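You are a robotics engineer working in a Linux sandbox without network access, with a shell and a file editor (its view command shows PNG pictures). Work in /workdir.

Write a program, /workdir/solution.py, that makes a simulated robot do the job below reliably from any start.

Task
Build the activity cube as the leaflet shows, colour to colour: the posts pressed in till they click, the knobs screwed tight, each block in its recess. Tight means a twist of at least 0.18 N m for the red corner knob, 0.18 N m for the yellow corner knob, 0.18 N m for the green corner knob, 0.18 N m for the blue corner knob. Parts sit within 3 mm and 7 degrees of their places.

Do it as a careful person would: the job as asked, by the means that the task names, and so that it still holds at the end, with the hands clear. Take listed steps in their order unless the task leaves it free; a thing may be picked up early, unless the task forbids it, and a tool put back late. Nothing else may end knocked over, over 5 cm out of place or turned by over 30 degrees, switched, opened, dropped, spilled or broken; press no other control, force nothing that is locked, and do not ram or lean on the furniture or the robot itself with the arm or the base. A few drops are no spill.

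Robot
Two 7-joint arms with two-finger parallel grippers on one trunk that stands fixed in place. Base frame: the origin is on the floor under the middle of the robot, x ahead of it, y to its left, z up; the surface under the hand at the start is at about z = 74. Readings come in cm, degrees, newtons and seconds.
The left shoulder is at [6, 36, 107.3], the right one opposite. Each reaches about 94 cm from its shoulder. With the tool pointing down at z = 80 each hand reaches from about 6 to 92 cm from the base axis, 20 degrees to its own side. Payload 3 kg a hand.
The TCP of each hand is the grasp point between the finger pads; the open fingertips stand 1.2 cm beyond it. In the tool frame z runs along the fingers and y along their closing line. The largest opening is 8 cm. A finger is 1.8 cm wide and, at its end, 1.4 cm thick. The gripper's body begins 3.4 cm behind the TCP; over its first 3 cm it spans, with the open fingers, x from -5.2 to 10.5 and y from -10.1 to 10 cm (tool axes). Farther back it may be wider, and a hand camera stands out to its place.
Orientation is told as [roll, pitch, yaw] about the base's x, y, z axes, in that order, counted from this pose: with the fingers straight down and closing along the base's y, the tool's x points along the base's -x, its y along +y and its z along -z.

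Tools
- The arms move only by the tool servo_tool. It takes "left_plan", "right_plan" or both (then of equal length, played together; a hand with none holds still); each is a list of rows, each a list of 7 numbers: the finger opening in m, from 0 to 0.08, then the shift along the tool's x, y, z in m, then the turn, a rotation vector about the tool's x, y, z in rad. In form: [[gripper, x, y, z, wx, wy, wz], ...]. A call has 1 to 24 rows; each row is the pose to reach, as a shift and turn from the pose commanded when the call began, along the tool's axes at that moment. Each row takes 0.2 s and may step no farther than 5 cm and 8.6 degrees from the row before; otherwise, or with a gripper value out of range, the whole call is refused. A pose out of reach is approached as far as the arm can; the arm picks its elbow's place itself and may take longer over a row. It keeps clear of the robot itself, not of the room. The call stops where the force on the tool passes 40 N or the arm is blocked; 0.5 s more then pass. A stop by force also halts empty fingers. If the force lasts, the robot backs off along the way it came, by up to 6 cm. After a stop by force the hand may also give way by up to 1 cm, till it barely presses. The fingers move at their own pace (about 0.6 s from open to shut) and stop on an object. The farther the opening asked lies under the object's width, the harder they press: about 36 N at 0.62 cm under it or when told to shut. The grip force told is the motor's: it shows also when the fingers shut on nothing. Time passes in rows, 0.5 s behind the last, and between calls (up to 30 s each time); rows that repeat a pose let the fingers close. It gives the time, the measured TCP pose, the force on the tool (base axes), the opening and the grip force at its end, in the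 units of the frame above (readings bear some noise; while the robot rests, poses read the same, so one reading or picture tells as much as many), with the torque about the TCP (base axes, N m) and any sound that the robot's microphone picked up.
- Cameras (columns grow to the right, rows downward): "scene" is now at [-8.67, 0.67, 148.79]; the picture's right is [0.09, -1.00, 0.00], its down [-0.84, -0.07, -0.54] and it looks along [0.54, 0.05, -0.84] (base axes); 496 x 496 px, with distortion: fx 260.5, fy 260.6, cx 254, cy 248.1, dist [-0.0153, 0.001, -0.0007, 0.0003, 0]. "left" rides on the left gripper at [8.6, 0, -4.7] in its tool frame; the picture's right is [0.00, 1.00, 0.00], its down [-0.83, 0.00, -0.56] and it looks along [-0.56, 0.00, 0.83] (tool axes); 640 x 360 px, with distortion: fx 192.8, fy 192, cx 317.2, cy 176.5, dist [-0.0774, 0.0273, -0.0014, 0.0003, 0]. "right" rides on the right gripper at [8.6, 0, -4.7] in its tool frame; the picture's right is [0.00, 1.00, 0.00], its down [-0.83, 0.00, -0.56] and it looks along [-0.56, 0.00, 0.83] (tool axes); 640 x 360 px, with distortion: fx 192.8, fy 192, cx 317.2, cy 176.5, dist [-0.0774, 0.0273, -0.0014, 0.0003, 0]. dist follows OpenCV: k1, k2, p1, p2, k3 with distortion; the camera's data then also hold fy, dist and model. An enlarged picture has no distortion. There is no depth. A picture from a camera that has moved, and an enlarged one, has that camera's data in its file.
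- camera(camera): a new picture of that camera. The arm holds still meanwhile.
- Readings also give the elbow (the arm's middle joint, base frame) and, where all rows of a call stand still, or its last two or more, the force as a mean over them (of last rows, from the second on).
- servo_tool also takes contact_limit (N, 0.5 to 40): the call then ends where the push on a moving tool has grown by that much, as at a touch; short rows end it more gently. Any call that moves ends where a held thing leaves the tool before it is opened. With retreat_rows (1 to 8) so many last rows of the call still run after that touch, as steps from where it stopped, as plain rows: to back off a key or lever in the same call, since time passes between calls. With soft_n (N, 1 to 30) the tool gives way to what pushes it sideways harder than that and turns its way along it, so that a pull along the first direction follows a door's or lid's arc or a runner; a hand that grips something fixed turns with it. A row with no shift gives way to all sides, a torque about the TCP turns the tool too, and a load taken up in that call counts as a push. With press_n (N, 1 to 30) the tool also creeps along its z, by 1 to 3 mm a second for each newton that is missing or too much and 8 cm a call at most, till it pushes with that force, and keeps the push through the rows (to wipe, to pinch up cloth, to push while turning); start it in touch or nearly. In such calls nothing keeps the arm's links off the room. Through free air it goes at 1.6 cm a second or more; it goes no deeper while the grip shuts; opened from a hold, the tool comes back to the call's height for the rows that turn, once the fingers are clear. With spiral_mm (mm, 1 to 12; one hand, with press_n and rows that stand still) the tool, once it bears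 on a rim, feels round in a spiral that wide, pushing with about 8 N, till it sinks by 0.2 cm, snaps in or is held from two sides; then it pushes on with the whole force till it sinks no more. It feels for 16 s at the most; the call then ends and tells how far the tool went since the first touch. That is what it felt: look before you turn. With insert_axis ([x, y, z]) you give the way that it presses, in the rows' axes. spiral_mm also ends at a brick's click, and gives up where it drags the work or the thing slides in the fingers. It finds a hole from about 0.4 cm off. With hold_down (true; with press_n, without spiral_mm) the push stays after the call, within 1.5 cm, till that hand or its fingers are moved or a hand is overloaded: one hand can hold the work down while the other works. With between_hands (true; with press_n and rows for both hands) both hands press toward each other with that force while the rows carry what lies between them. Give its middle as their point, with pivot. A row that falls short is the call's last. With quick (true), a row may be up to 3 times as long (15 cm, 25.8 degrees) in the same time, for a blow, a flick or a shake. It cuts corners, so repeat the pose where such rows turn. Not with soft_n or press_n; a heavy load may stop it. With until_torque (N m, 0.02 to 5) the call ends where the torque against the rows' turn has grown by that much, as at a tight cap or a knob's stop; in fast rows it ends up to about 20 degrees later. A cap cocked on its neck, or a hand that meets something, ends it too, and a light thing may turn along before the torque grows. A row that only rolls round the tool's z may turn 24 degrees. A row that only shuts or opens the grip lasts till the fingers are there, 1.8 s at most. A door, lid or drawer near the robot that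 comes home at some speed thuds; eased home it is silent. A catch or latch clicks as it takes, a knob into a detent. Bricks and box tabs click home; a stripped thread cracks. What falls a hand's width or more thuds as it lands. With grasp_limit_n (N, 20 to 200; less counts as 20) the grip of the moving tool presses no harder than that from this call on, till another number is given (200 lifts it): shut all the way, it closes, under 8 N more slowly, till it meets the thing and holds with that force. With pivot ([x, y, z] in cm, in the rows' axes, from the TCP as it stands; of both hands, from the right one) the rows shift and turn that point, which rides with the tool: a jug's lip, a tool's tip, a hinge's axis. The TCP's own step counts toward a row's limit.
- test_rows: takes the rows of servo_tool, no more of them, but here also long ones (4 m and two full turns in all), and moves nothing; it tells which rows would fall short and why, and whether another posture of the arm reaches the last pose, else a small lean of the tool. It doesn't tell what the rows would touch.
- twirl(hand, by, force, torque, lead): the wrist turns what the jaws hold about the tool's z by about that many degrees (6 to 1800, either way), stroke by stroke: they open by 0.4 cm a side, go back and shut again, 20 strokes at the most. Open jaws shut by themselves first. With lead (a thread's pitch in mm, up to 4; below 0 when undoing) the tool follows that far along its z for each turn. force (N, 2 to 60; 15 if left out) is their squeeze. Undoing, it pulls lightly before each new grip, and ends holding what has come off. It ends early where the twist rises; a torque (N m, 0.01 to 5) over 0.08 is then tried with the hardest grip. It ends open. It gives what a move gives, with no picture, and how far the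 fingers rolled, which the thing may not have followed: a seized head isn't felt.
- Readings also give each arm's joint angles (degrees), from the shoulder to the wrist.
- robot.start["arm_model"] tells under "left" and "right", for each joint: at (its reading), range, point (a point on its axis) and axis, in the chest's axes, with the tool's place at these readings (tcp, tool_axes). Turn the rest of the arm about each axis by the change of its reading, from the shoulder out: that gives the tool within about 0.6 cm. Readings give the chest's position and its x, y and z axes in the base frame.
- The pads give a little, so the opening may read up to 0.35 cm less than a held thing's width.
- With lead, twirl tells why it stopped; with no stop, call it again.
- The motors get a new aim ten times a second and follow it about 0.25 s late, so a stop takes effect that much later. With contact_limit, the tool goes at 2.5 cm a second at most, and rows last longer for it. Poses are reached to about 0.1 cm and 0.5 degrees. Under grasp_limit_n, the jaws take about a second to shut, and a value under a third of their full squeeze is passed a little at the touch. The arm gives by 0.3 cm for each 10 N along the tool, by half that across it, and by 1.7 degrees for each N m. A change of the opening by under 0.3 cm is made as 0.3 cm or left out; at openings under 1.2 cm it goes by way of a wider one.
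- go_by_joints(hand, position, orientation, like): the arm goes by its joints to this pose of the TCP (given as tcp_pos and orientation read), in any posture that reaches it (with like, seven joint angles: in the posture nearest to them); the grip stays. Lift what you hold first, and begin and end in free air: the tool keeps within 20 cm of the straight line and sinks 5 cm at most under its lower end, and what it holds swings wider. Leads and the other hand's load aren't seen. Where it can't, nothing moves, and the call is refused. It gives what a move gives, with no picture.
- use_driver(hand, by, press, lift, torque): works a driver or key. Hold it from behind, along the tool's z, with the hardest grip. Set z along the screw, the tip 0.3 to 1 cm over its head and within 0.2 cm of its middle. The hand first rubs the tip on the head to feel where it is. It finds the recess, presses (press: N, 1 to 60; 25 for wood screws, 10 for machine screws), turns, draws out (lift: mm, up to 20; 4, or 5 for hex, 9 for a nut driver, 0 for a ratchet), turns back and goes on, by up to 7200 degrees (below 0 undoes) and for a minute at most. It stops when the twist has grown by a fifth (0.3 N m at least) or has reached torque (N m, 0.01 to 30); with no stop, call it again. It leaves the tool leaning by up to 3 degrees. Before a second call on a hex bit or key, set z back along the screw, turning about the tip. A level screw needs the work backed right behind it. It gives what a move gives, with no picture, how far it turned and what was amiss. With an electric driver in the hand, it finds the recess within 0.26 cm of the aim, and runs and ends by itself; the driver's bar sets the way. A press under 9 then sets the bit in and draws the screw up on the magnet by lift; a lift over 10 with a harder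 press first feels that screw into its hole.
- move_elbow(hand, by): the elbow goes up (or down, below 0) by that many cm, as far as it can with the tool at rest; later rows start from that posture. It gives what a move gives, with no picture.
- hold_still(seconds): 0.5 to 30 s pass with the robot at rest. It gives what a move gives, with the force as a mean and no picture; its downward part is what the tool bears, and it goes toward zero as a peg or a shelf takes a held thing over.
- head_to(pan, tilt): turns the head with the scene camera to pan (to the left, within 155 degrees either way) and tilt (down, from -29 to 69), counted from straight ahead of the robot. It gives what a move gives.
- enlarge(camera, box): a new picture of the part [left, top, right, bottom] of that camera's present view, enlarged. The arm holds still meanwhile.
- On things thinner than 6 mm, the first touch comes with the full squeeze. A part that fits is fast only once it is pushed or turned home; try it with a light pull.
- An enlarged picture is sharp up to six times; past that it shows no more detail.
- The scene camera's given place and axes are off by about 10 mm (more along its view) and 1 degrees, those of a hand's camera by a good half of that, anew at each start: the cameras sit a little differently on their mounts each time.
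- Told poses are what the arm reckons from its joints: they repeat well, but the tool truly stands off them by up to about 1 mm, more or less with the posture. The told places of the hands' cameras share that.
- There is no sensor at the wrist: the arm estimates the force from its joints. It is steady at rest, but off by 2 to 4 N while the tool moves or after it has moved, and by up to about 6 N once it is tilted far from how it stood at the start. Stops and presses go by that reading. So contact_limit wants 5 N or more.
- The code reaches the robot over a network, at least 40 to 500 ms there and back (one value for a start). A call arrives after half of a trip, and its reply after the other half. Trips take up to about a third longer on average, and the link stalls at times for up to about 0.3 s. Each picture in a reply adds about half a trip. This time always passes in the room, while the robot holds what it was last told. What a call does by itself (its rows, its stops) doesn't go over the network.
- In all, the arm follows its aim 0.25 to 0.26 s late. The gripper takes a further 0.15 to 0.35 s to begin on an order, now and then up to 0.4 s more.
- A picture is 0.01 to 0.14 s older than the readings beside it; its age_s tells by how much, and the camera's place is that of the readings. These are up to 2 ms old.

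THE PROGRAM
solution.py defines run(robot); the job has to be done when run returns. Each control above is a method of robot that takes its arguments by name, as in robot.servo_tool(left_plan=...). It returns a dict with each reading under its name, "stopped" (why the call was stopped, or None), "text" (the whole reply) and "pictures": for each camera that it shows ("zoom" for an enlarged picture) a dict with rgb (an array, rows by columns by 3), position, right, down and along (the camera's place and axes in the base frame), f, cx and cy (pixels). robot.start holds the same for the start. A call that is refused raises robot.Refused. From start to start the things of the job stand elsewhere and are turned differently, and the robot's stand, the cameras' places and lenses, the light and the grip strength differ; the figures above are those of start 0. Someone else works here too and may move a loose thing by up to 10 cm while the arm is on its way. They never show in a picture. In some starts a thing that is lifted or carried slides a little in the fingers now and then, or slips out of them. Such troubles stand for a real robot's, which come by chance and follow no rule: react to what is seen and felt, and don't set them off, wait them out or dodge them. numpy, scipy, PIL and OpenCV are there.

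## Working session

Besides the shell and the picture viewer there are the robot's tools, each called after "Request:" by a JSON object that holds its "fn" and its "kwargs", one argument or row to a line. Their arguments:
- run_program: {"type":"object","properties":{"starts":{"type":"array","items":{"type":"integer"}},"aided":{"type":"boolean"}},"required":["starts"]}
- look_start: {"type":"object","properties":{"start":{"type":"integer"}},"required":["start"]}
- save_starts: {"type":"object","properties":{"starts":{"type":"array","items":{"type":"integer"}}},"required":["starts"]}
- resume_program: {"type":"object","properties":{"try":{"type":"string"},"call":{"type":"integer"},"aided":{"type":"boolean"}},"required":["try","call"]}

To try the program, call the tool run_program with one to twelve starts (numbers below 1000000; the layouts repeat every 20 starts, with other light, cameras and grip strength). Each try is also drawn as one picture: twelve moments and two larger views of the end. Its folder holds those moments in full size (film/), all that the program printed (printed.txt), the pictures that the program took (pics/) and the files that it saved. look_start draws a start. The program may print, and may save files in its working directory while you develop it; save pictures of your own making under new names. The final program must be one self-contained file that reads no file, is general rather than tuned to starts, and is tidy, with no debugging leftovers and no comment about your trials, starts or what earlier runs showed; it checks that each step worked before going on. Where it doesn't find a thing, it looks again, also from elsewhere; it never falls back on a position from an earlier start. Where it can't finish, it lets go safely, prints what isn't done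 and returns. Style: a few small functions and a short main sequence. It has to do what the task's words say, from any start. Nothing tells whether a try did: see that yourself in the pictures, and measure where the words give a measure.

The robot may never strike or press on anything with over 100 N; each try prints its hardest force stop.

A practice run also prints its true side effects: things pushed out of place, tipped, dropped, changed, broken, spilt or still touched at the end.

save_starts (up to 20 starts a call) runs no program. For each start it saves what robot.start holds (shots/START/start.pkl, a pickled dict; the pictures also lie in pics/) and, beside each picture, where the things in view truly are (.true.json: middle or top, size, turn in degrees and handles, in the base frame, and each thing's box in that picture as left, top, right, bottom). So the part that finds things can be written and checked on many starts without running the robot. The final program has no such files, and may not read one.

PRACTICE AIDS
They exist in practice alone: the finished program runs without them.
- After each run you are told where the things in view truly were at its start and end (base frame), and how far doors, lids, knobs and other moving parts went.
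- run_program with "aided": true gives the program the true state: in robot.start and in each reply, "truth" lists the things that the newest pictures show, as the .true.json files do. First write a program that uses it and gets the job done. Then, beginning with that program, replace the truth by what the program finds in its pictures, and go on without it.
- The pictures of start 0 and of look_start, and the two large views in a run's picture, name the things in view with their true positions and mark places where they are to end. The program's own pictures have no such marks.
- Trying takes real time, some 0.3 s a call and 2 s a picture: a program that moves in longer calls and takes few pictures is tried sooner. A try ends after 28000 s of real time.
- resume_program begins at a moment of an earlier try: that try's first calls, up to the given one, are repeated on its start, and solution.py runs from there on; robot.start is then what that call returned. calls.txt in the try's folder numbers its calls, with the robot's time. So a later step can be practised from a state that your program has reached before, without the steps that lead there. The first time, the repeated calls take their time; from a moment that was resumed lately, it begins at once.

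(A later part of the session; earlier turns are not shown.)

```bash
cd /workdir; sed -n 1,420p cube.py
```

```text
"""Builds the activity cube: posts, panels, lid, knobs and blocks, in the leaflet's order.

Every part is a few coloured convex bodies. It is found roughly by the head camera, then exactly by laying its
outline on the pictures of the hand that takes it. Lengths are in cm, angles in degrees, poses are 4 x 4.
"""
from contextlib import suppress

import cv2
import numpy as np
from numpy.linalg import inv, norm
from scipy.ndimage import gaussian_filter1d
from scipy.optimize import least_squares
from scipy.spatial import ConvexHull
from scipy.spatial.transform import Rotation


class Setback(Exception):
    """A step did not work; it may be tried again."""


def require(condition, trouble):
    if not condition:
        raise Setback(trouble)


# ---------------------------------------------------------------- poses

def frame(x=0.0, y=0.0, z=0.0, yaw=0.0, pitch=0.0, roll=0.0):
    pose = np.eye(4)
    pose[:3, :3] = Rotation.from_euler("xyz", [roll, pitch, yaw], degrees=True).as_matrix()
    pose[:3, 3] = x, y, z
    return pose


def tool(*place, **named):
    """A tool pose; without turns the fingers point down and close along y."""
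    return frame(*place, **named) @ np.diag([-1.0, 1.0, -1.0, 1.0])


def nudge(step):
    """The pose of a shift and a rotation vector."""
    pose = frame(*step[:3])
    pose[:3, :3] = Rotation.from_rotvec(step[3:6], degrees=True).as_matrix()
    return pose


def step_of(pose):
    return np.r_[pose[:3, 3], Rotation.from_matrix(pose[:3, :3]).as_rotvec(degrees=True)]


def carry(pose, points):
    return np.asarray(points, float) @ pose[:3, :3].T + pose[:3, 3]


def yaw_of(pose):
    return np.degrees(np.arctan2(-pose[0, 1], pose[1, 1]))


def wrap(angle, period=360.0):
    return (angle + period / 2) % period - period / 2


# ---------------------------------------------------------------- shapes: lists of (colour, convex body)

TABLE, TRAY = 74.0, 74.4
CORNERS = {"blue": (1, 1), "green": (1, -1), "yellow": (-1, -1), "red": (-1, 1)}
WOOD = np.array([1.165, 1, 0.815])      # its red, green and blue in a light in which the trays are grey
# For each colour: its hue, how far the hue may stray, and the saturations at which it begins and is full.
COLOURS = {"red": (0, 15, .1, 1), "orange": (25, 11, .35, .9), "wood": (31, 12, 0, .75), "yellow": (47, 10, .15, 1),
           "green": (122, 24, 0, .9), "teal": (186, 17, .1, 1), "blue": (222, 15, .15, 1), "purple": (261, 18, .1, .9),
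           "pink": (328, 22, 0, .8)}


def ring(sides, radius, z, turn=0.0, at=(0.0, 0.0)):
    angle = np.radians(turn + np.arange(sides) * 360 / sides)
    return np.c_[at[0] + radius * np.cos(angle), at[1] + radius * np.sin(angle), np.full(sides, z)]


def prism(sides, levels, turn=0.0):
    return np.vstack([ring(sides, radius, z, turn) for z, radius in levels])


def box(xs, ys, zs):
    return np.array([[x, y, z] for x in xs for y in ys for z in zs], float)


def plate(height, spacing, radius):
    """The base or the lid: a wooden slab with a coloured disc near each corner."""
    slab = np.vstack([ring(16, 1.2, z, at=7.6 * np.array(s)) for s in CORNERS.values() for z in (0, height)])
    return [(c, ring(32, radius, height, at=spacing * np.array(s))) for c, s in CORNERS.items()] + [("wood", slab)]


def moved(shape, pose):
    return [(colour, carry(pose, body)) for colour, body in shape]


def bodies(shape, pose):
    return [carry(pose, body) for _, body in shape]


def flat(body):
    return np.linalg.matrix_rank(body - body[0], 1e-6) < 3


def blocked(eye, points, body):
    """Which points lie in or behind the convex body, seen from the eye."""
    if flat(body):
        return np.zeros(len(points), bool)
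    planes = ConvexHull(body).equations
    start = planes[:, :3] @ eye + planes[:, 3] + 0.03
    rate = (points - eye) @ planes[:, :3].T
    cut = -start / np.where(np.abs(rate) < 1e-9, 1e-9, rate)
    return np.where(rate < 0, cut, 0).max(1) < np.where(rate >= 0, cut, 1).min(1).clip(None, 1)


# ---------------------------------------------------------------- seeing

def camera_pose(picture):
    pose = frame(*picture["position"])
    axes = np.array([picture["right"], picture["down"], picture["along"]]).T
    pose[:3, :3] = Rotation.from_matrix(axes).as_matrix()
    return pose


class View:
    """An enlarged picture, with its camera's pose corrected by `fix` and its colours by `gain`."""

    def __init__(self, picture, fix, gain=1):
        self.rgb = np.float32(picture["rgb"] * gain)
        self.glare = np.clip((np.float32(picture["rgb"].max(2)) - 235) / 20, 0, 1)
        self.told = camera_pose(picture)
        self.pose = self.told @ fix
        self.f, self.centre = picture["f"], np.array([picture["cx"], picture["cy"]]) - 0.5
        self.hsv = cv2.cvtColor(cv2.GaussianBlur(self.rgb, (0, 0), 0.8) / 255, cv2.COLOR_RGB2HSV)
        self.tints = {}

    def project(self, points, pose=None):
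        local = carry(inv(self.pose if pose is None else pose), points)
        depth = np.maximum(local[..., 2], 0.5)
        return self.centre + self.f * local[..., :2] / depth[..., None], depth

    def ground(self, pixels, z):
        rays = np.c_[(pixels - self.centre) / self.f, np.ones(len(pixels))] @ self.pose[:3, :3].T
        return self.pose[:3, 3] + rays * ((z - self.pose[2, 3]) / np.minimum(rays[:, 2:], -1e-3))

    def tint(self, colour):
        """How much each pixel is of this colour, 0 to 1."""
        if colour not in self.tints:
            (hue, saturation, value), (middle, spread, pale, full) = self.hsv.transpose(2, 0, 1), COLOURS[colour]
            if colour == "wood":
                saturation = np.minimum(saturation, 2.1 - 3 * saturation)
            near = np.exp(-0.5 * (wrap(hue - middle) / (spread + 8 * self.glare)) ** 4)
            self.tints[colour] = np.float32(near * ((saturation - pale) / (full - pale)).clip(0) * (8 * value).clip(0, 1))
        return self.tints[colour]

    def shows(self, pixels, margin=2):
        return np.all((pixels > margin) & (pixels < np.array(self.rgb.shape[1::-1]) - 1 - margin), axis=-1)


def sample(image, pixels):
    pixels = pixels.astype(np.float32)
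    return cv2.remap(image, pixels[..., 0], pixels[..., 1], cv2.INTER_LINEAR, borderMode=cv2.BORDER_REPLICATE)


def hull_of(view, points):
    pixels = view.project(points)[0]
    return pixels, cv2.convexHull(pixels.astype(np.float32), returnPoints=False)[:, 0]


def covered(polygon, pixels):
    edges = np.roll(polygon, -1, 0) - polygon
    to = pixels[:, None] - polygon
    return np.all(edges[:, 0] * to[..., 1] - edges[:, 1] * to[..., 0] > 0, axis=1)


def facing(view, shape, pose):
    """The shape without the flat faces that are seen edge-on or hidden by its own colourless bodies."""
    eye = carry(inv(pose), view.pose[:3, 3])

    def shown(face):
        middle = face.mean(0)
        steep = abs(np.linalg.svd(face - middle)[2][2] @ (eye - middle)) > 0.12 * norm(eye - middle)
        return steep and not any(blocked(eye, middle[None], body)[0] for colour, body in shape if colour is None)

    return [(colour, body) for colour, body in shape if not flat(body) or shown(body)]


def outline(view, shape, pose, hidden):
    """For each body: its colour, points on its visible outline, their outward directions, pixels and weights."""
    shape = facing(view, shape, pose)
    placed = bodies(shape, pose)
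    hulls = [hull_of(view, body) for body in placed]
    for k, (colour, body) in enumerate(shape):
        if colour is None:
            continue
        pixels, order = hulls[k]
        points, normals, weights = [], [], []
        for a, b in zip(order, np.roll(order, -1)):
            edge = pixels[b] - pixels[a]
            length = norm(edge) + 1e-9
            count = int(np.clip(length / 4, 1, 60))
            points.append(body[a] + (np.arange(count)[:, None] + 0.5) / count * (body[b] - body[a]))
            normals.append(np.tile([edge[1] / length, -edge[0] / length], (count, 1)))
            weights += [min(1, 4 / count)] * count
        points, normals, weights = np.vstack(points), np.vstack(normals), np.array(weights)
        at, depth = view.project(carry(pose, points))
        keep = view.shows(at, 5) & (depth > 2)
        for other, (corners, around) in enumerate(hulls):
            if other != k and shape[other][0] == colour:
                keep &= ~covered(corners[around], at + 3 * normals) & ~covered(corners[around], at + 0.4 * normals)
        for other in [b for b, (tone, _) in zip(placed, shape) if tone != colour] + list(hidden):
            if keep.any():
                keep[keep] = ~blocked(view.pose[:3, 3], carry(pose, points[keep]), other)
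        if keep.any():
            yield colour, points[keep], normals[keep], at[keep], weights[keep]


def trace(view, shape, pose, reach, hidden=()):
    """Where the picture shows the outline, within `reach` cm: rows of model point, normal, pixel, found, weight."""
    marks = [np.zeros((0, 9))]
    for colour, points, normals, at, weights in outline(view, shape, pose, hidden):
        span = int(np.clip(reach * view.f / view.project(carry(pose, points))[1].mean(), 3, 80))
        steps = np.arange(-span - 4, span + 5)
        tint = sample(view.tint(colour), at[:, None] + steps[:, None] * normals[:, None])
        drop = -gaussian_filter1d(tint, 1.0, axis=1, order=1)[:, 4:-4]
        best = (drop * np.exp(-0.5 * (steps[4:-4] / span) ** 2)).argmax(1)
        rows = np.arange(len(best))
        inner, outer = tint[rows, best + 1], tint[rows, best + 7]
        found = (inner - outer > 0.12) & (outer < 0.65 * inner)
        at = at + (best - span)[:, None] * normals
        for _ in range(3):
            strip = sample(view.rgb, at[:, None] + np.arange(-3, 4.1, 0.5)[:, None] * normals[:, None])
            inside, outside = strip[:, :2].mean(1), strip[:, -3:].mean(1) + 1
            own = inside - outside * ((inside * outside).sum(1) / (outside ** 2).sum(1))[:, None]
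            share = np.einsum("nkc,nc->nk", strip[:, 1:12], own) / ((own ** 2).sum(1)[:, None] + 1)
            at = at + (0.5 * np.clip(share, 0, 1).sum(1) - 2.75)[:, None] * normals
        marks.append(np.c_[points, normals, at, found, weights])
    return np.vstack(marks)


def misfit(view, marks, pose, camera=None):
    """How far each mark lies off the model's outline, in cm."""
    pixels, depth = view.project(carry(pose, marks[:, :3]), camera)
    return ((pixels - marks[:, 5:7]) * marks[:, 3:5]).sum(1) * depth / view.f


def adjust(errors, weights, slack, scale):
    """Robust least squares; `slack` is how far each unknown may be expected to go, 0 for not at all."""
    slack = np.asarray(slack, float)
    free = slack > 0

    def spread(x):
        full = np.zeros(len(slack))
        full[free] = x * slack[free]
        return full

    def cost(x):
        e = errors(spread(x)) / scale
        return np.r_[np.sign(e) * np.sqrt(np.log1p(e * e) * weights * min(1, 60 / weights.sum())), x]

    return spread(least_squares(cost, np.zeros(free.sum()), max_nfev=30).x)


STANDING = (1, 1, 0, 0, 0, 20)


def fit(view, shape, guess, slack=STANDING, hidden=(), reach=0.6):
    """The pose that lays the shape's outline on the picture, and the share of the outline that agrees."""
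    pose = guess
    for span in (reach, reach / 2, 0.15, 0.1):
        marks = trace(view, shape, pose, span, hidden)
        good = marks[marks[:, 7] > 0]
        if len(good) < 12:
            return guess, 0.0
        step = adjust(lambda x: misfit(view, good, guess @ nudge(x)) + x[6], good[:, 8], (*slack, 0.02), span / 4)
        pose = guess @ nudge(step)
    close = 0.03 + view.project(pose[:3, 3])[1] / view.f
    return pose, float(good[np.abs(misfit(view, good, pose) + step[6]) < close, 8].sum() / marks[:, 8].sum())


def search(view, shape, guess, radius, turn):
    """Rough poses within `radius` and `turn` of the guess, with their scores, by correlation in a top view."""
    points = np.vstack(bodies([b for b in shape if b[0]], guess))
    colours = {colour for colour, _ in shape} - {None, "wood"}
    extent = norm(points[:, :2] - guess[:2, 3], axis=1).max()
    cell, z = (0.2 if extent * radius < 50 else 0.4), points[:, 2].mean()
    count = int(turn / min(15, 50 / extent))
    poses = [frame(*guess[:3, 3], yaw) @ frame(*-guess[:3, 3]) @ guess for yaw in np.linspace(-turn, turn, 2 * count + 1)]
    shadows = [[(colour, view.ground(view.project(carry(pose, body))[0], z)[:, :2] - guess[:2, 3])
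                for colour, body in facing(view, shape, pose) if colour in colours] for pose in poses]
    half = int(min(25, max([1] + [np.abs(corners).max() for shadow in shadows for _, corners in shadow])) / cell) + 6
    span = int(radius / cell)
    line = np.arange(-half - span, half + span + 1) * cell
    grid = np.stack([*np.meshgrid(line + guess[0, 3], line + guess[1, 3]), np.full((len(line),) * 2, z)], -1)
    pixels = view.project(grid)[0]
    tops = {c: np.float32(np.minimum(sample(view.tint(c), pixels), 0.6) * view.shows(pixels)) for c in colours}
    scores, areas = np.zeros((len(poses), 2 * span + 1, 2 * span + 1), np.float32), np.ones(len(poses))
    for k, shadow in enumerate(shadows):
        for colour in dict(shadow):
            mask = np.zeros((2 * half + 1,) * 2, np.uint8)
            for tone, corners in shadow:
                if tone == colour:
                    cv2.fillConvexPoly(mask, cv2.convexHull(np.int32((corners / cell + half) * 8)), 1, shift=3)
            rim = cv2.dilate(mask, np.ones((3, 3)), iterations=round(0.8 / cell)) - mask
            template = np.float32(mask / max(1, mask.sum()) - rim / max(1, rim.sum()))
            scores[k] += cv2.matchTemplate(tops[colour], template, cv2.TM_CCORR) / len(tops)
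            areas[k] += mask.sum()
    scores *= (areas / areas.max())[:, None, None] ** 0.75
    best = scores.max(0)
    for _ in range(3):
        row, column = np.unravel_index(best.argmax(), best.shape)
        yield frame((column - span) * cell, (row - span) * cell) @ poses[scores[:, row, column].argmax()], best[row, column]
        cv2.circle(best, (int(column), int(row)), int(2 / cell), -1.0, -1)


def seek(view, shape, guess, radius, turn, slack=STANDING, hidden=()):
    """Search, then fit: the pose and the share of its outline that agrees."""
    best = guess, 0.0
    for rough, _ in search(view, shape, guess, radius, turn):
        for yaw, reach in ((0, 0.6), (0, 1.4), (-0.6 * turn, 0.6), (0.6 * turn, 0.6)):
            if best[1] < 0.8:
                best = max(best, fit(view, shape, rough @ frame(yaw=yaw), slack, hidden, reach), key=lambda f: f[1])
    return best


def likeliest(cameras, shape, period, z, possible):
    """The best pose of the shape anywhere on the table, from one camera for each half of it; or None."""
    found = []
    for camera, side in zip(cameras, (1, -1)):
        view = camera.look([(None, box((26, 84), (0, 52 * side), (TABLE, TABLE + 10)))], frame(), 4)
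        for x, y, _ in box((41, 69), (13 * side, 39 * side), (0,)):
            found += [(score, pose, camera) for pose, score in search(view, shape, frame(x, y, z), 15, period / 2)
                      if score > 0.04 and possible(view, pose)]
    best = 0.0, None
    for score, rough, camera in sorted(found, key=lambda f: -f[0])[:6]:
        if score > best[0]:
            view = camera.look(shape, rough, 4)
            rough, score = next(search(view, shape, rough, 2, min(15, period / 2)))
            pose, share = fit(view, shape, rough)
            if score > 0.06 and possible(view, pose) and score * share > best[0]:
                best = score * share, pose
    return best[1]


def lift_between(sightings):
    """How much higher than assumed a thing stands, from its poses in two views."""
    (first, one), (second, other) = [(pose[:3, 3], pose[:3, 3] + (0, 0, 1.2) - view.pose[:3, 3])
                                     for view, pose in sightings]
    parallax = one[:2] / one[2] - other[:2] / other[2]
    return parallax @ (second - first)[:2] / (parallax @ parallax)


# ---------------------------------------------------------------- the robot

SHOULDER = np.array([6, 36, 107.3])     # the left one
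WRIST_BACK, WRIST_IN = 20.7, 8.8        # from the TCP to the wrist joint: along the fingers, and toward the shoulder
FOLDED = 21.9                           # the wrist comes no nearer to the shoulder
REACH = 77.5                            # from a shoulder, with the fingers down and some room to spare
CLEAR = 90.0                            # over the top of everything but the leaflet
HAND = np.vstack([box((-3.2, 3.2), np.linspace(-10, 10, 5), (-3.4,)), box((-5.2, 7, 10.5), (-4, 4), (-3.4,))])


class Eye:
    """What carries a camera. `told` is where the robot says that the camera is."""

    def __init__(self, robot, camera, lens):
        self.robot, self.camera, self.lens = robot, camera, lens
        self.fix, self.gain = np.eye(4), np.array([1, 1, 1.12])

    def look(self, shape, pose, margin=1.0):
        """An enlarged picture of the shape, with a margin round it."""
        local, lens = carry(inv(self.told @ self.fix), np.vstack(bodies(shape, pose))), self.lens
        rays = np.vstack([(local[:, :2] + d) / np.maximum(local[:, 2:], 2) for d in (-margin, margin)]).clip(-1.8, 1.8)
        square = (rays ** 2).sum(1, keepdims=True).clip(0, 2)
        bent = rays * (1 + lens["dist"][0] * square + lens["dist"][1] * square ** 2)
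        size = np.array(lens["rgb"].shape[1::-1])
        pixels = (bent * lens["f"] + [lens["cx"], lens["cy"]]).clip(0, size)
        half = size * np.clip((np.ptp(pixels, axis=0) / size).max(), 1 / 6, 0.9) / 2
        middle = np.clip((pixels.min(0) + pixels.max(0)) / 2, half, size - half)
        window = np.r_[middle - half, middle + half].round().astype(int).tolist()
        return View(self.robot.enlarge(camera=self.camera, box=window)["pictures"]["zoom"], self.fix, self.gain)

    def balance(self, view, base):
        """Sets the colours right by the bare wood of the base."""
        spots = view.project(carry(base, box(range(-2, 3), (-6, -2, 0, 2, 6), (2,))))[0]
        wood = np.median(sample(view.rgb, spots[None])[0], axis=0) / self.gain + 1
        self.gain = np.clip(WOOD * wood[1] / wood, (0.88, 1, 1.03), (1.07, 1, 1.25))


class Head(Eye):
    """The scene camera, which overlooks the table."""

    def __init__(self, robot):
        robot.head_to(pan=0, tilt=50)
        super().__init__(robot, "scene", robot.camera(camera="scene")["pictures"]["scene"])
        self.told = camera_pose(self.lens)

    def agree(self, seen, true):
        """Corrects the camera's pose by one thing whose pose is known better."""
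        self.fix = inv(self.told) @ true @ inv(seen) @ self.told @ self.fix


class Arm(Eye):
    """One arm with its gripper and camera."""

    def __init__(self, robot, side):
        super().__init__(robot, side, robot.start["pictures"][side])
        self.side, self.sign, self.reply = side, 1 if side == "left" else -1, robot.start
        self.easy_yaw, self.mount = -50 * self.sign, inv(self.pose) @ camera_pose(self.lens)
        self.opening, self.holding, self.parked, self.clicked = 8.0, None, False, False

    @property
    def told(self):
        return self.pose @ self.mount

    @property
    def pose(self):
        return tool(*self.reply[self.side + "_tcp_pos"], *self.reply[self.side + "_orientation"][::-1])

    @property
```

```bash
cd /workdir; sed -n 420,952p cube.py
```

```text
    @property
    def width(self):
        return self.reply[self.side + "_width"]

    def call(self, name, **arguments):
        try:
            self.reply, self.parked = getattr(self.robot, name)(**arguments), False
        except self.robot.Refused as refusal:
            raise Setback(f"the robot refused a move: {refusal}") from None
        self.clicked |= "snap" in self.reply["text"]
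        stopped = self.reply["stopped"] or ""
        if self.holding and ("left the tool" in stopped or self.width < self.holding - 0.45):
            self.holding = None
            raise Setback("it slipped out of the fingers")
        return stopped

    def play(self, steps, **options):
        rows = [[self.opening / 100, *(s[:3] / 100), *np.radians(s[3:])] for s in steps]
        return self.call("servo_tool", **{self.side + "_plan": np.array(rows).tolist()}, **options)

    def leaned(self, pose):
        """The pose, leaned outward about the TCP where the arm could not fold tightly enough for it."""
        offset = pose[:3, 3] - SHOULDER * (1, self.sign, 1)
        hinge = np.array([-offset[1], offset[0], 0]) / norm(offset[:2])
        for lean in np.arange(0, 25, 0.5):
            turn = Rotation.from_rotvec(lean * hinge, degrees=True)
            along = turn.apply(pose[:3, 2])
            if norm(offset - WRIST_BACK * along + WRIST_IN * np.cross(hinge, along)) > FOLDED:
                break
        return nudge([*pose[:3, 3], *lean * hinge]) @ frame(*-pose[:3, 3]) @ pose

    def go(self, target, stride=4.0, rest=2, **options):
        """Straight to the pose. Only a move with a contact limit may end early; then it tells so."""
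        target = self.leaned(target)
        for _ in range(8):
            step = step_of(inv(self.pose) @ target)
            count = int(max(1, np.ceil(norm(step[:3]) / stride), np.ceil(norm(step[3:]) / 8)))
            stopped = self.play([step * min(1, (k + 1) / count) for k in range(count + rest)][:24], **options)
            require(not stopped or "contact_limit" in options, "the arm was stopped on its way: " + stopped)
            if stopped or count + rest <= 24:
                break
        require(stopped or norm(target[:3, 3] - self.pose[:3, 3]) < 3, "the place is out of reach")
        return bool(stopped)

    def settle(self, target, tip):
        """Goes to the pose and corrects till the point `tip` of the tool is there."""
        self.go(target)
        for _ in range(3):
            off = carry(target, tip) - carry(self.pose, tip)
            if norm(off[:2]) < 0.04:
                return
            self.go(frame(*0.8 * off) @ self.pose)
        require(norm(off) < 0.3, "the place is out of reach")

    def lower(self, by, stride, limit):
        """Down till it touches something; tells whether it did."""
        return self.go(frame(z=-by) @ self.pose, stride, rest=1, contact_limit=limit)

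    def rise(self, height, slack=0.5):
        if self.pose[2, 3] < height - slack:
            self.go(frame(z=height - self.pose[2, 3]) @ self.pose, 1.5 if self.holding else 4, rest=0)

    def travel(self, target, height):
        """Up to the height, across, and down to the pose, turning the wrist the way it has room."""
        self.rise(height)
        if abs(wrap(yaw_of(self.pose) - self.easy_yaw) - wrap(yaw_of(target) - self.easy_yaw)) > 170:
            self.go(tool(*self.pose[:3, 3], self.easy_yaw), rest=0)
        if target[2, 3] < height - 0.5:
            self.go(frame(z=height - target[2, 3]) @ target, rest=0)
        self.go(target)

    def park(self):
        """Out of the head camera's way, and back to the upright posture that the arm drifts from as it works."""
        if not self.parked:
            place = [42, 45 * self.sign, 105]
            self.travel(tool(*place), 100)
            with suppress(Setback):
                self.call("go_by_joints", hand=self.side, position=place, orientation=[0, 0, 0],
                          like=[14 * self.sign, -30, 0, 152, 0, 58, 14 * self.sign])
        self.parked = True

    def grip(self, opening, **options):
        self.opening, self.holding = opening, None
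        return self.play([np.zeros(6)] * 4, **options)

    def take(self, width):
        self.grip(0)
        require(abs(self.width - width) < 0.3, "the fingers did not close on it")
        self.holding, self.clicked = width, False

    def insert(self, held, there, depth, play, spiral=0):
        """Lowers the held thing into its place, feeling round if it meets the rim; tells whether it went home."""
        def gap():
            return (inv(there) @ self.pose @ held)[2, 3]

        self.settle(there @ frame(z=depth + 0.4) @ inv(held), held[:3, 3])
        touched = self.lower(gap() + 1.3, 0.12, 8)
        for feeling in [{}] + [{"spiral_mm": spiral}] * bool(spiral):
            if gap() > play:
                self.play([np.zeros(6)] * 5, press_n=8, **feeling)
                if play < gap() < depth - 0.8:
                    self.lower(gap() + 1.3, 0.12, 8)
        return touched and -0.9 < gap() < play and norm((inv(there) @ self.pose @ held)[:2, 3]) < 0.55

    def twirl(self, by, lead, **options):
        """Turns what stands between the fingers; tells whether the twist stopped it, and how far it went."""
        width, self.holding = self.holding or self.opening - 1.5, None
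        stopped = self.call("twirl", hand=self.side, by=by, lead=lead, **options)
        require(self.width > width - 0.5, "it fell off its thread")
        self.opening = width + 1.5
        return "twist" in stopped, abs(self.reply["fingers rolled"])

    def fingers(self):
        """Room round both fingers, where no outline can be trusted."""
        inner = self.width / 2 - 0.1
        return [carry(self.pose, box((-1.05, 1.05), (s * inner, s * (inner + 1.8)), (-4, 1.35))) for s in (-1, 1)]

    def calibrate(self, shape, pose):
        """Finds how the camera really sits on the hand from views of a thing that lies still; returns its pose."""
        seen = []
        for x, y, height, yaw in ((-3, 0, 27, 0), (-1, 9, 17, 0), (-1, -8, 17, 0), (-1, 0, 17, 70), (-7, 0, 17, 0),
                                  (1, 2, 17, -90), (-8, 2, 25, -90), (0, 0, 22, -170), (0, 0, 22, -45)):
            self.go(tool(pose[0, 3] + x, pose[1, 3] + y * self.sign, TABLE + height, yaw * self.sign), rest=3)
            view = self.look(shape, pose, 1.5 if seen else 4)
            there, share = seek(view, shape, pose, 5, 10, (1, 1, 1, 2, 2, 5))
            require(share > 0.4, "the base is not where it was seen")
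            pose = pose if seen else frame(*there[:2, 3], TABLE, yaw_of(there))
            marks = trace(view, shape, there, 0.12)
            seen.append((view, marks[marks[:, 7] > 0][::2]))

        def errors(step):
            return np.concatenate([misfit(v, m, pose @ nudge(step[6:]), v.told @ nudge(step[:6])) for v, m in seen])

        weights = np.concatenate([marks[:, 8] for _, marks in seen])
        step = adjust(errors, weights, (3, 3, 3, 6, 6, 6, 3, 3, 0, 0, 0, 10), 0.05)
        require(np.percentile(np.abs(errors(step)), 85) < 0.1, "the views of the base disagree")
        self.fix = nudge(step[:6])
        self.balance(view, there)
        return pose @ nudge(step[6:])


# ---------------------------------------------------------------- the parts

class Part:
    """shape, grasp: in its own frame, foot at z = 0. seat: in the cube's frame. period: turn that changes nothing."""
    stand_off = (0, 0, 9)       # from the grasp to the first look at it
    last_look = 3.0             # height over the grasp of the last look
    pick_yaw = place_yaw = 0    # of the right hand, where nothing is in its way; the left one mirrors them
    drift, swivel = 0.04, 0.3   # how far it may sit shifted across the fingers, and turned about them
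    play = 0.4                  # it is in if it ends no higher over its seat than this
    spiral = 3                  # mm to feel round for its seat
    loose = True                # it waits in no holder, so it may stand on the tray or beside it

    @property
    def waiting(self):
        """Its shape where it waits on the tray."""
        return getattr(self, "stand", self.shape)

    def fasten(self, arm, there):
        pass

    def added_to(self, model, seat):
        """The cube's model with this part in it."""
        return model + moved(self.shape, seat)


class Post(Part):
    period, width, entry, play, loose = 90, 2.2, 1.2, 0.35, False
    last_look, drift = 5.0, 0
    grasp = tool(z=9.1)

    def __init__(self, colour):
        self.name, self.seat = colour + " post", frame(*6.8 * np.array(CORNERS[colour]), 0.8)
        rib = np.vstack([box((.36, 1.1), (.36, 1.1), (0, 9.13)), box((.52, 1.1), (.52, 1.1), (9.63,))])
        core, foot = box((-.6, .6), (-.6, .6), (0, 9.63)), box((-1.1, 1.1), (-1.1, 1.1), (0, 1.2))
        self.shape = [(colour, body) for body in [rib * (i, j, 1) for i, j in CORNERS.values()] + [core, foot]]
        self.shape.append((None, prism(8, [(9.63, .5), (12.1, .5)])))
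        self.stand = [(colour, np.maximum(body, (-9, -9, 2.1))) for colour, body in self.shape[:5]]
        self.stand += [self.shape[-1], (None, box((-2, 2), (-2, 2), (0, 2.3)))]

    def fasten(self, arm, there):
        for _ in range(2):
            for push in (12, 17, 22, 26, 30, 30):
                if not arm.clicked:
                    arm.play([np.zeros(6)] * 5, press_n=push)
            if not arm.clicked:
                arm.lower(1.5, 0.07, 40)
            if arm.clicked:
                return
            arm.grip(self.width + 0.8)
            arm.take(self.width)
        raise Setback("it did not click")


class Panel(Part):
    period, width, entry, play, loose = 180, 0.6, 8.5, 0.7, False
    stand_off, pick_yaw, place_yaw = (0, -7, 8), 90, 45
    grasp = tool(z=7.5, yaw=90)

    def __init__(self, colour, x, y):
        self.name, self.seat = colour + " panel", frame(6.8 * x, 6.8 * y, 2.0, 90 * y)
        board = box((-.28, .28), (-6.1, 6.1), (0, 8.4))
        faces = [(colour, box((x,), (-6.07, 6.07), (0.03, 8.37))) for x in (-.28, .28)]
        rims = [("wood", board[side]) for side in (board[:, 2] > 0, board[:, 1] > 0, board[:, 1] < 0)]
        self.shape = faces + rims + [(None, board)]

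    def added_to(self, model, seat):
        return model + moved(self.shape[-1:], seat)


class Lid(Part):
    name, period, width, entry, swivel = "lid", 360, 2.35, 2.4, 3
    grasp, seat = tool(z=3.1), frame(z=10.5)
    shape = plate(1.42, 6.8, 1.745) + [(None, prism(12, [(1.4, 1.2), (4, 1.2)]))]

    def added_to(self, model, seat):
        return moved(self.shape, seat)


class Knob(Part):
    period, width, entry, play, spiral = 45, 2.6, 1.0, 0.95, 0
    pick_yaw = place_yaw = 90
    grasp = tool(z=1.4)

    def __init__(self, colour):
        self.name, self.seat = colour + " knob", frame(*6.8 * np.array(CORNERS[colour]), 11.92)
        self.shape = [(colour, prism(8, [(0, 1.14), (.22, 1.357), (1.55, 1.357), (1.84, 1.18), (2, .7)], 22.5))]

    def fasten(self, arm, there):
        """Starts it under a light push, and turns it down its six turns till a second try finds it tight too.

        One that binds much sooner sits askew and is begun again."""
        arm.play([step_of(frame(yaw=max(0, turn))) for turn in range(-30, 140, 10)], press_n=7)
        rolled = 130
        for _ in range(12):
            tight, turned = arm.twirl(1800, 1.25, torque=0.3 if rolled < 2600 else 0.25 if rolled < 4200 else 0.21)
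            rolled += turned
            arm.rise((there @ self.grasp)[2, 3] + 0.4, 0.05)
            if tight and rolled < 1500:
                rolled = max(0, rolled - arm.twirl(-rolled, -1.25)[1])
            elif tight and arm.twirl(30, 1.25, torque=0.2)[0]:
                return
        raise Setback("it did not get tight")


class Block(Part):
    entry, play = 0.8, 0.3

    def __init__(self, colour, sides, radius, x, y):
        self.name, self.seat, self.period = colour + " block", frame(x, y, 11.12), 360 / sides
        turn, inner = 45 * (sides == 4), radius * np.cos(np.pi / sides)
        bevel = radius * (1 - 0.1 / inner)
        self.shape = [(colour, prism(sides, [(0, bevel), (.1, radius), (2.9, radius), (3, bevel)], turn))]
        if sides == 3:
            self.width, self.grasp = radius + inner, tool((radius - inner) / 2, 0, 2.6, 90)
        else:
            self.width, self.grasp = 2 * inner, tool(z=2.6)
        self.pick_yaw, self.place_yaw = 90, 90 * bool(y)


BASE = plate(2.0, 3.94, 1.11)
PARTS = ([Post(colour) for colour in CORNERS]
         + [Panel("pink", 0, 1), Panel("teal", 1, 0), Panel("purple", 0, -1), Panel("orange", -1, 0), Lid()]
         + [Knob(colour) for colour in CORNERS]
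         + [Block("yellow", 6, 1.668, 0, 5), Block("green", 3, 2.086, 4.65, 0),
            Block("blue", 4, 1.904, 0, -5), Block("red", 32, 1.47, -5, 0)])

# ---------------------------------------------------------------- the work

class Bench:
    """The robot, and what it knows of the cube: its pose and what it looks like so far."""

    def __init__(self, robot):
        self.left, self.right = self.arms = Arm(robot, "left"), Arm(robot, "right")
        self.head = Head(robot)
        self.model, self.cube, self.home = BASE, None, None

    def surveys(self, shape, period, z, possible):
        """Likely poses of the shape, each from new pictures: of the head camera, and of the hands' from the sides."""
        for cameras in ([self.head] * 2, [self.head] * 2, self.arms, [self.head] * 2, self.arms):
            for arm in self.arms:
                arm.park()
            pose = likeliest(cameras, shape, period, z, possible)
            if pose is not None:
                yield pose

    def find_cube(self):
        pose = next(self.surveys(self.model, 360, TABLE, lambda *_: True), None)
        require(pose is not None, "the cube is not to be seen")
        self.cube = pose

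    def in_the_open(self, view, pose):
        """Whether what seems to stand there is neither a part of the cube nor a picture on the leaflet behind it."""
        top = np.vstack([body for _, body in self.model])[:, 2].max()
        cube = carry(self.cube, box((-8.8, 8.8), (-8.8, 8.8), (0, top)))
        x, y = pose[:2, 3] - self.home
        return x > -25 and (x < 13 or abs(y) > 25) and not blocked(view.pose[:3, 3], carry(pose, [[0, 0, 1]]), cube)[0]

    def track(self, arm, hidden=()):
        """Measures the cube with this hand's camera; tells whether it was there."""
        view, hidden = arm.look(self.model, self.cube), arm.fingers() + list(hidden)
        guess = frame(*self.cube[:2, 3], TABLE, yaw_of(self.cube))
        pose, share = fit(view, self.model, guess, (1, 1, 0.05, 0, 0, 5), hidden)
        if share < 0.6:
            pose, share = max((pose, share), seek(view, self.model, guess, 3, 10, hidden=hidden), key=lambda f: f[1])
        if share > 0.45:
            self.cube = pose
        return share > 0.45

    def sight_cube(self, arm):
        """Measures the cube from above with an empty hand, and looks for it first if it has been moved."""
        for _ in range(2):
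            (self.left if arm is self.right else self.right).park()
            arm.opening = 8.0
            arm.travel(self.cube @ tool(z=CLEAR + 2.5 - TABLE), CLEAR + 2)
            if self.track(arm):
                return
            self.find_cube()
        raise Setback("the cube cannot be made out")

    def calibrate(self, arm):
        self.find_cube()
        self.head.balance(self.head.look(BASE, self.cube, 2), self.cube)
        seen, self.cube = self.cube, arm.calibrate(BASE, self.cube)
        self.head.agree(seen, self.cube)
        self.home = self.cube[:2, 3]

    def overreach(self):
        """How far the cube has to come nearer for both hands to reach all its corners."""
        posts = carry(self.cube, box((-6.8, 6.8), (-6.8, 6.8), (0,)))
        return (posts[:, 0] - 6 - np.sqrt(REACH ** 2 - (posts[:, 1] + 36) ** 2)).max()

    def draw_near(self, arm):
        """Slides the bare base toward the robot, with two fingers behind its far edge."""
        for _ in range(4):
            self.sight_cube(arm)
            if self.overreach() < 0.5:
                return
            behind = frame(*self.cube[:3, 3], wrap(yaw_of(self.cube), 90)) @ tool(10.5, 0, 1.8)
            arm.travel(frame(z=3) @ behind, CLEAR - 5)
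            require(not arm.lower(3, 0.5, 10), "something is in the way behind the base")
            pull = self.overreach() + 0.3
            arm.go(frame(-pull - 0.8) @ arm.pose, 0.4, contact_limit=20)
            arm.go(frame(1) @ arm.pose)
            self.cube = frame(-pull) @ self.cube
        raise Setback("the base stays out of reach")

    def turned(self, part, pose, yaw, avoid_cube=False):
        """The turns of the part that look alike; first those that give the hand this yaw and room beside the cube."""
        def cost(option):
            hand = option @ part.grasp
            gaps = np.abs(carry(inv(self.cube) @ hand, HAND)[:, :2]).max(1) - 8.8
            return abs(wrap(yaw_of(hand) - yaw)) + 100 * avoid_cube * max(0, 1 - gaps.min())

        return sorted((pose @ frame(yaw=a) for a in np.arange(0, 360, max(part.period, 22.5))), key=cost)


def locate(bench, part):
    """The arm that is to take the part, its camera's view of it from above, and the part's pose in that view."""
    empty = []

    def possible(view, pose):
        return bench.in_the_open(view, pose) and all(norm(pose[:2, 3] - place) > 1.5 for place in empty)

    for guess in bench.surveys(part.waiting, part.period, TRAY, possible):
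        arm = bench.left if guess[1, 3] > bench.cube[1, 3] else bench.right
        arm.opening, pose = part.width + 1.6, guess
        for enough in (0.65, 0.5):
            pose = bench.turned(part, pose, -arm.sign * part.pick_yaw, part.loose)[0]
            arm.travel(pose @ part.grasp @ frame(*np.multiply(part.stand_off, (1, -1, -1))), CLEAR + 2)
            view = arm.look(part.waiting, pose, 4)
            pose, share = seek(view, part.waiting, pose, 4, min(part.period / 2, 60), hidden=arm.fingers())
            if share > enough:
                return arm, view, pose
            if share < 0.25:
                break
        empty.append(guess[:2, 3])
    raise Setback("it is not to be seen")


def reach_for(arm, part, sighting, pose):
    """Takes a last look from close by and lowers the open fingers round the part; its pose, or None if they bump."""
    hand = pose @ part.grasp
    arm.travel(frame(z=part.last_look) @ hand, arm.pose[2, 3])
    view = arm.look(part.waiting, pose)
    pose, share = fit(view, part.waiting, pose, hidden=arm.fingers())
    if share < 0.55:
        pose, share = max((pose, share), seek(view, part.waiting, pose, 2, 15, hidden=arm.fingers()), key=lambda f: f[1])
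    require(share > 0.33, "it is no longer where it was")
    lift = lift_between([sighting, (view, pose)])
    if part.loose and 0.25 < abs(lift) < 2.5:
        sight = pose[:3, 3] + (0, 0, 1.2) - view.pose[:3, 3]
        pose, _ = fit(view, part.waiting, frame(*sight * lift / sight[2]) @ pose, hidden=arm.fingers())
    hand = pose @ part.grasp
    arm.settle(frame(z=2.5) @ hand, (0, 0, 0))
    arm.go(hand, 0.4, rest=1, contact_limit=10)
    return pose if abs(arm.pose[2, 3] - hand[2, 3]) < 0.3 else None


def pick(bench, arm, part, sighting):
    """Takes the part that was sighted; returns its pose as it stood and its pose in the hand."""
    arm.opening, height = part.width + 1.6, arm.pose[2, 3]
    for option in bench.turned(part, sighting[1], -arm.sign * part.pick_yaw, part.loose)[:5]:
        pose = reach_for(arm, part, sighting, option)
        if pose is not None:
            off = step_of(inv(arm.pose) @ pose @ part.grasp)
            arm.take(part.width)
            return pose, nudge(off * (1, 0, 1, 0, 1, 0)) @ inv(part.grasp)
        arm.rise(height)
    raise Setback("the fingers find no room beside it")


def in_hand(arm, part, held, doubt):
    """The part's pose in the hand as the hand's camera shows it now; it may have slid down between the fingers."""
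    view = arm.look(part.shape, arm.pose @ held, 1.5)
    hand = view.told @ inv(arm.mount)
    pose, share = hand, 0.0
    for slack in [(part.drift, .1, .4, .3, 0, part.swivel), (.2, .1, .4, .3, 2, part.swivel)][doubt:]:
        for slide in (0, 0.5, 1, 1.5) if share < 0.55 else ():
            found = fit(view, moved(part.shape, held), hand @ frame(z=slide), slack, arm.fingers(), 0.5)
            if found[1] > share + 0.04:
                pose, share = found
    require(share > 0.3, "it cannot be made out in the hand")
    return inv(hand) @ pose @ held


def place(bench, arm, part, held):
    """Sets the held part into its seat; returns the seat in the cube's frame."""
    seat = inv(bench.cube) @ bench.turned(part, bench.cube @ part.seat, -arm.sign * part.place_yaw)[0]
    aside = frame(*seat[:2, 3] * 0.6 * isinstance(part, Panel), part.entry + 2.5)
    for attempt in range(3):
        arm.travel(bench.cube @ aside @ seat @ inv(held), CLEAR + part.grasp[2, 3])
        if not isinstance(part, Lid) and not bench.track(arm, bodies(part.shape, arm.pose @ held)):
            bench.find_cube()
            continue
        held = in_hand(arm, part, held, attempt == 1)
        if isinstance(part, Panel):
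            arm.go(bench.cube @ seat @ frame(z=part.entry + 2.5) @ inv(held), rest=0)
        if arm.insert(held, bench.cube @ seat, part.entry, part.play, part.spiral and part.spiral + attempt):
            return seat
    raise Setback("it does not go into its place")


def put_back(arm, part, held, source):
    """Returns the held part to where it was taken, or else sets it down where the hand is."""
    try:
        arm.travel(source @ frame(z=4) @ inv(held), CLEAR + part.grasp[2, 3])
        with suppress(Setback):
            held = in_hand(arm, part, held, False)
        arm.insert(held, source, 2.5, 0.5, 0 if part.loose else 3)
    except Setback:
        if arm.holding:
            arm.lower(arm.pose[2, 3] - TABLE, 0.3, 8)
    arm.grip(part.width + 1.4)


def astray(bench, arm, part, seat):
    """Looks at the part that was let go. Gives nothing if it sits in its seat, and else the view and its pose."""
    before, bench.model = bench.model, part.added_to(bench.model, seat)
    for height in (6, 10):
        spot = (bench.cube if isinstance(part, Panel) else bench.cube @ seat)[:2, 3]
        level = (bench.cube @ seat @ part.grasp)[2, 3] + height + 2 * isinstance(part, Panel)
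        arm.travel(tool(*spot, level, yaw_of(arm.pose)), level)
        bench.track(arm)
        there = bench.cube @ seat
        view = arm.look(part.shape, there, 1.5)
        hidden = arm.fingers() + ([] if isinstance(part, Lid) else bodies(before, bench.cube))
        pose, share = max((fit(view, part.shape, there @ frame(z=z), (.2, .2, .5, 2, 2, 10), hidden)
                           for z in (0, 0.8)), key=lambda found: found[1])
        off = step_of(inv(there) @ pose)
        if share > 0.45 and np.all(np.abs([*off[:5], wrap(off[5], part.period)]) < (.4, .4, .3, 4, 4, 7)):
            return None
    bench.model = before
    require(share > 0.4, "it is not in its place")
    return view, frame(*pose[:3, 3], yaw_of(pose))


def install(bench, part):
    """Finds the part, takes it to its seat and makes sure that it is in."""
    if isinstance(part, Lid):
        bench.sight_cube(bench.left)
    arm, *sighting = locate(bench, part)
    for _ in range(3):
        source, held = pick(bench, arm, part, sighting)
        try:
            seat = place(bench, arm, part, held)
            part.fasten(arm, bench.cube @ seat)
        except Setback:
            if arm.holding:
                put_back(arm, part, held, source)
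            raise
        arm.grip(part.width + 1.4)
        if isinstance(part, (Post, Knob)):
            bench.model = part.added_to(bench.model, seat)
            return
        sighting = astray(bench, arm, part, seat)
        if not sighting:
            return
    raise Setback("it does not stay in its place")


def persist(bench, step, subject):
    """Does the step, and does it anew after a setback."""
    for attempts_left in (4, 3, 2, 1, 0):
        try:
            return step(subject)
        except Setback as trouble:
            print("Setback:", trouble)
            for arm in bench.arms:
                if not arm.parked:
                    arm.grip(min(8.0, arm.width + 1.4))
            if not attempts_left:
                raise


def build(bench, todo):
    try:
        if bench.cube is None:
            persist(bench, bench.calibrate, bench.right)
            persist(bench, bench.calibrate, bench.left)
            persist(bench, bench.draw_near, bench.left)
        while todo:
            persist(bench, lambda part: install(bench, part), todo[0])
            todo.pop(0)
    except Setback as trouble:
        print(f"Stopped, as {trouble}. Not done:", ", ".join(part.name for part in todo))
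    for arm in bench.arms:
        with suppress(Setback):
            arm.park()


def run(robot):
    build(Bench(robot), list(PARTS))
```

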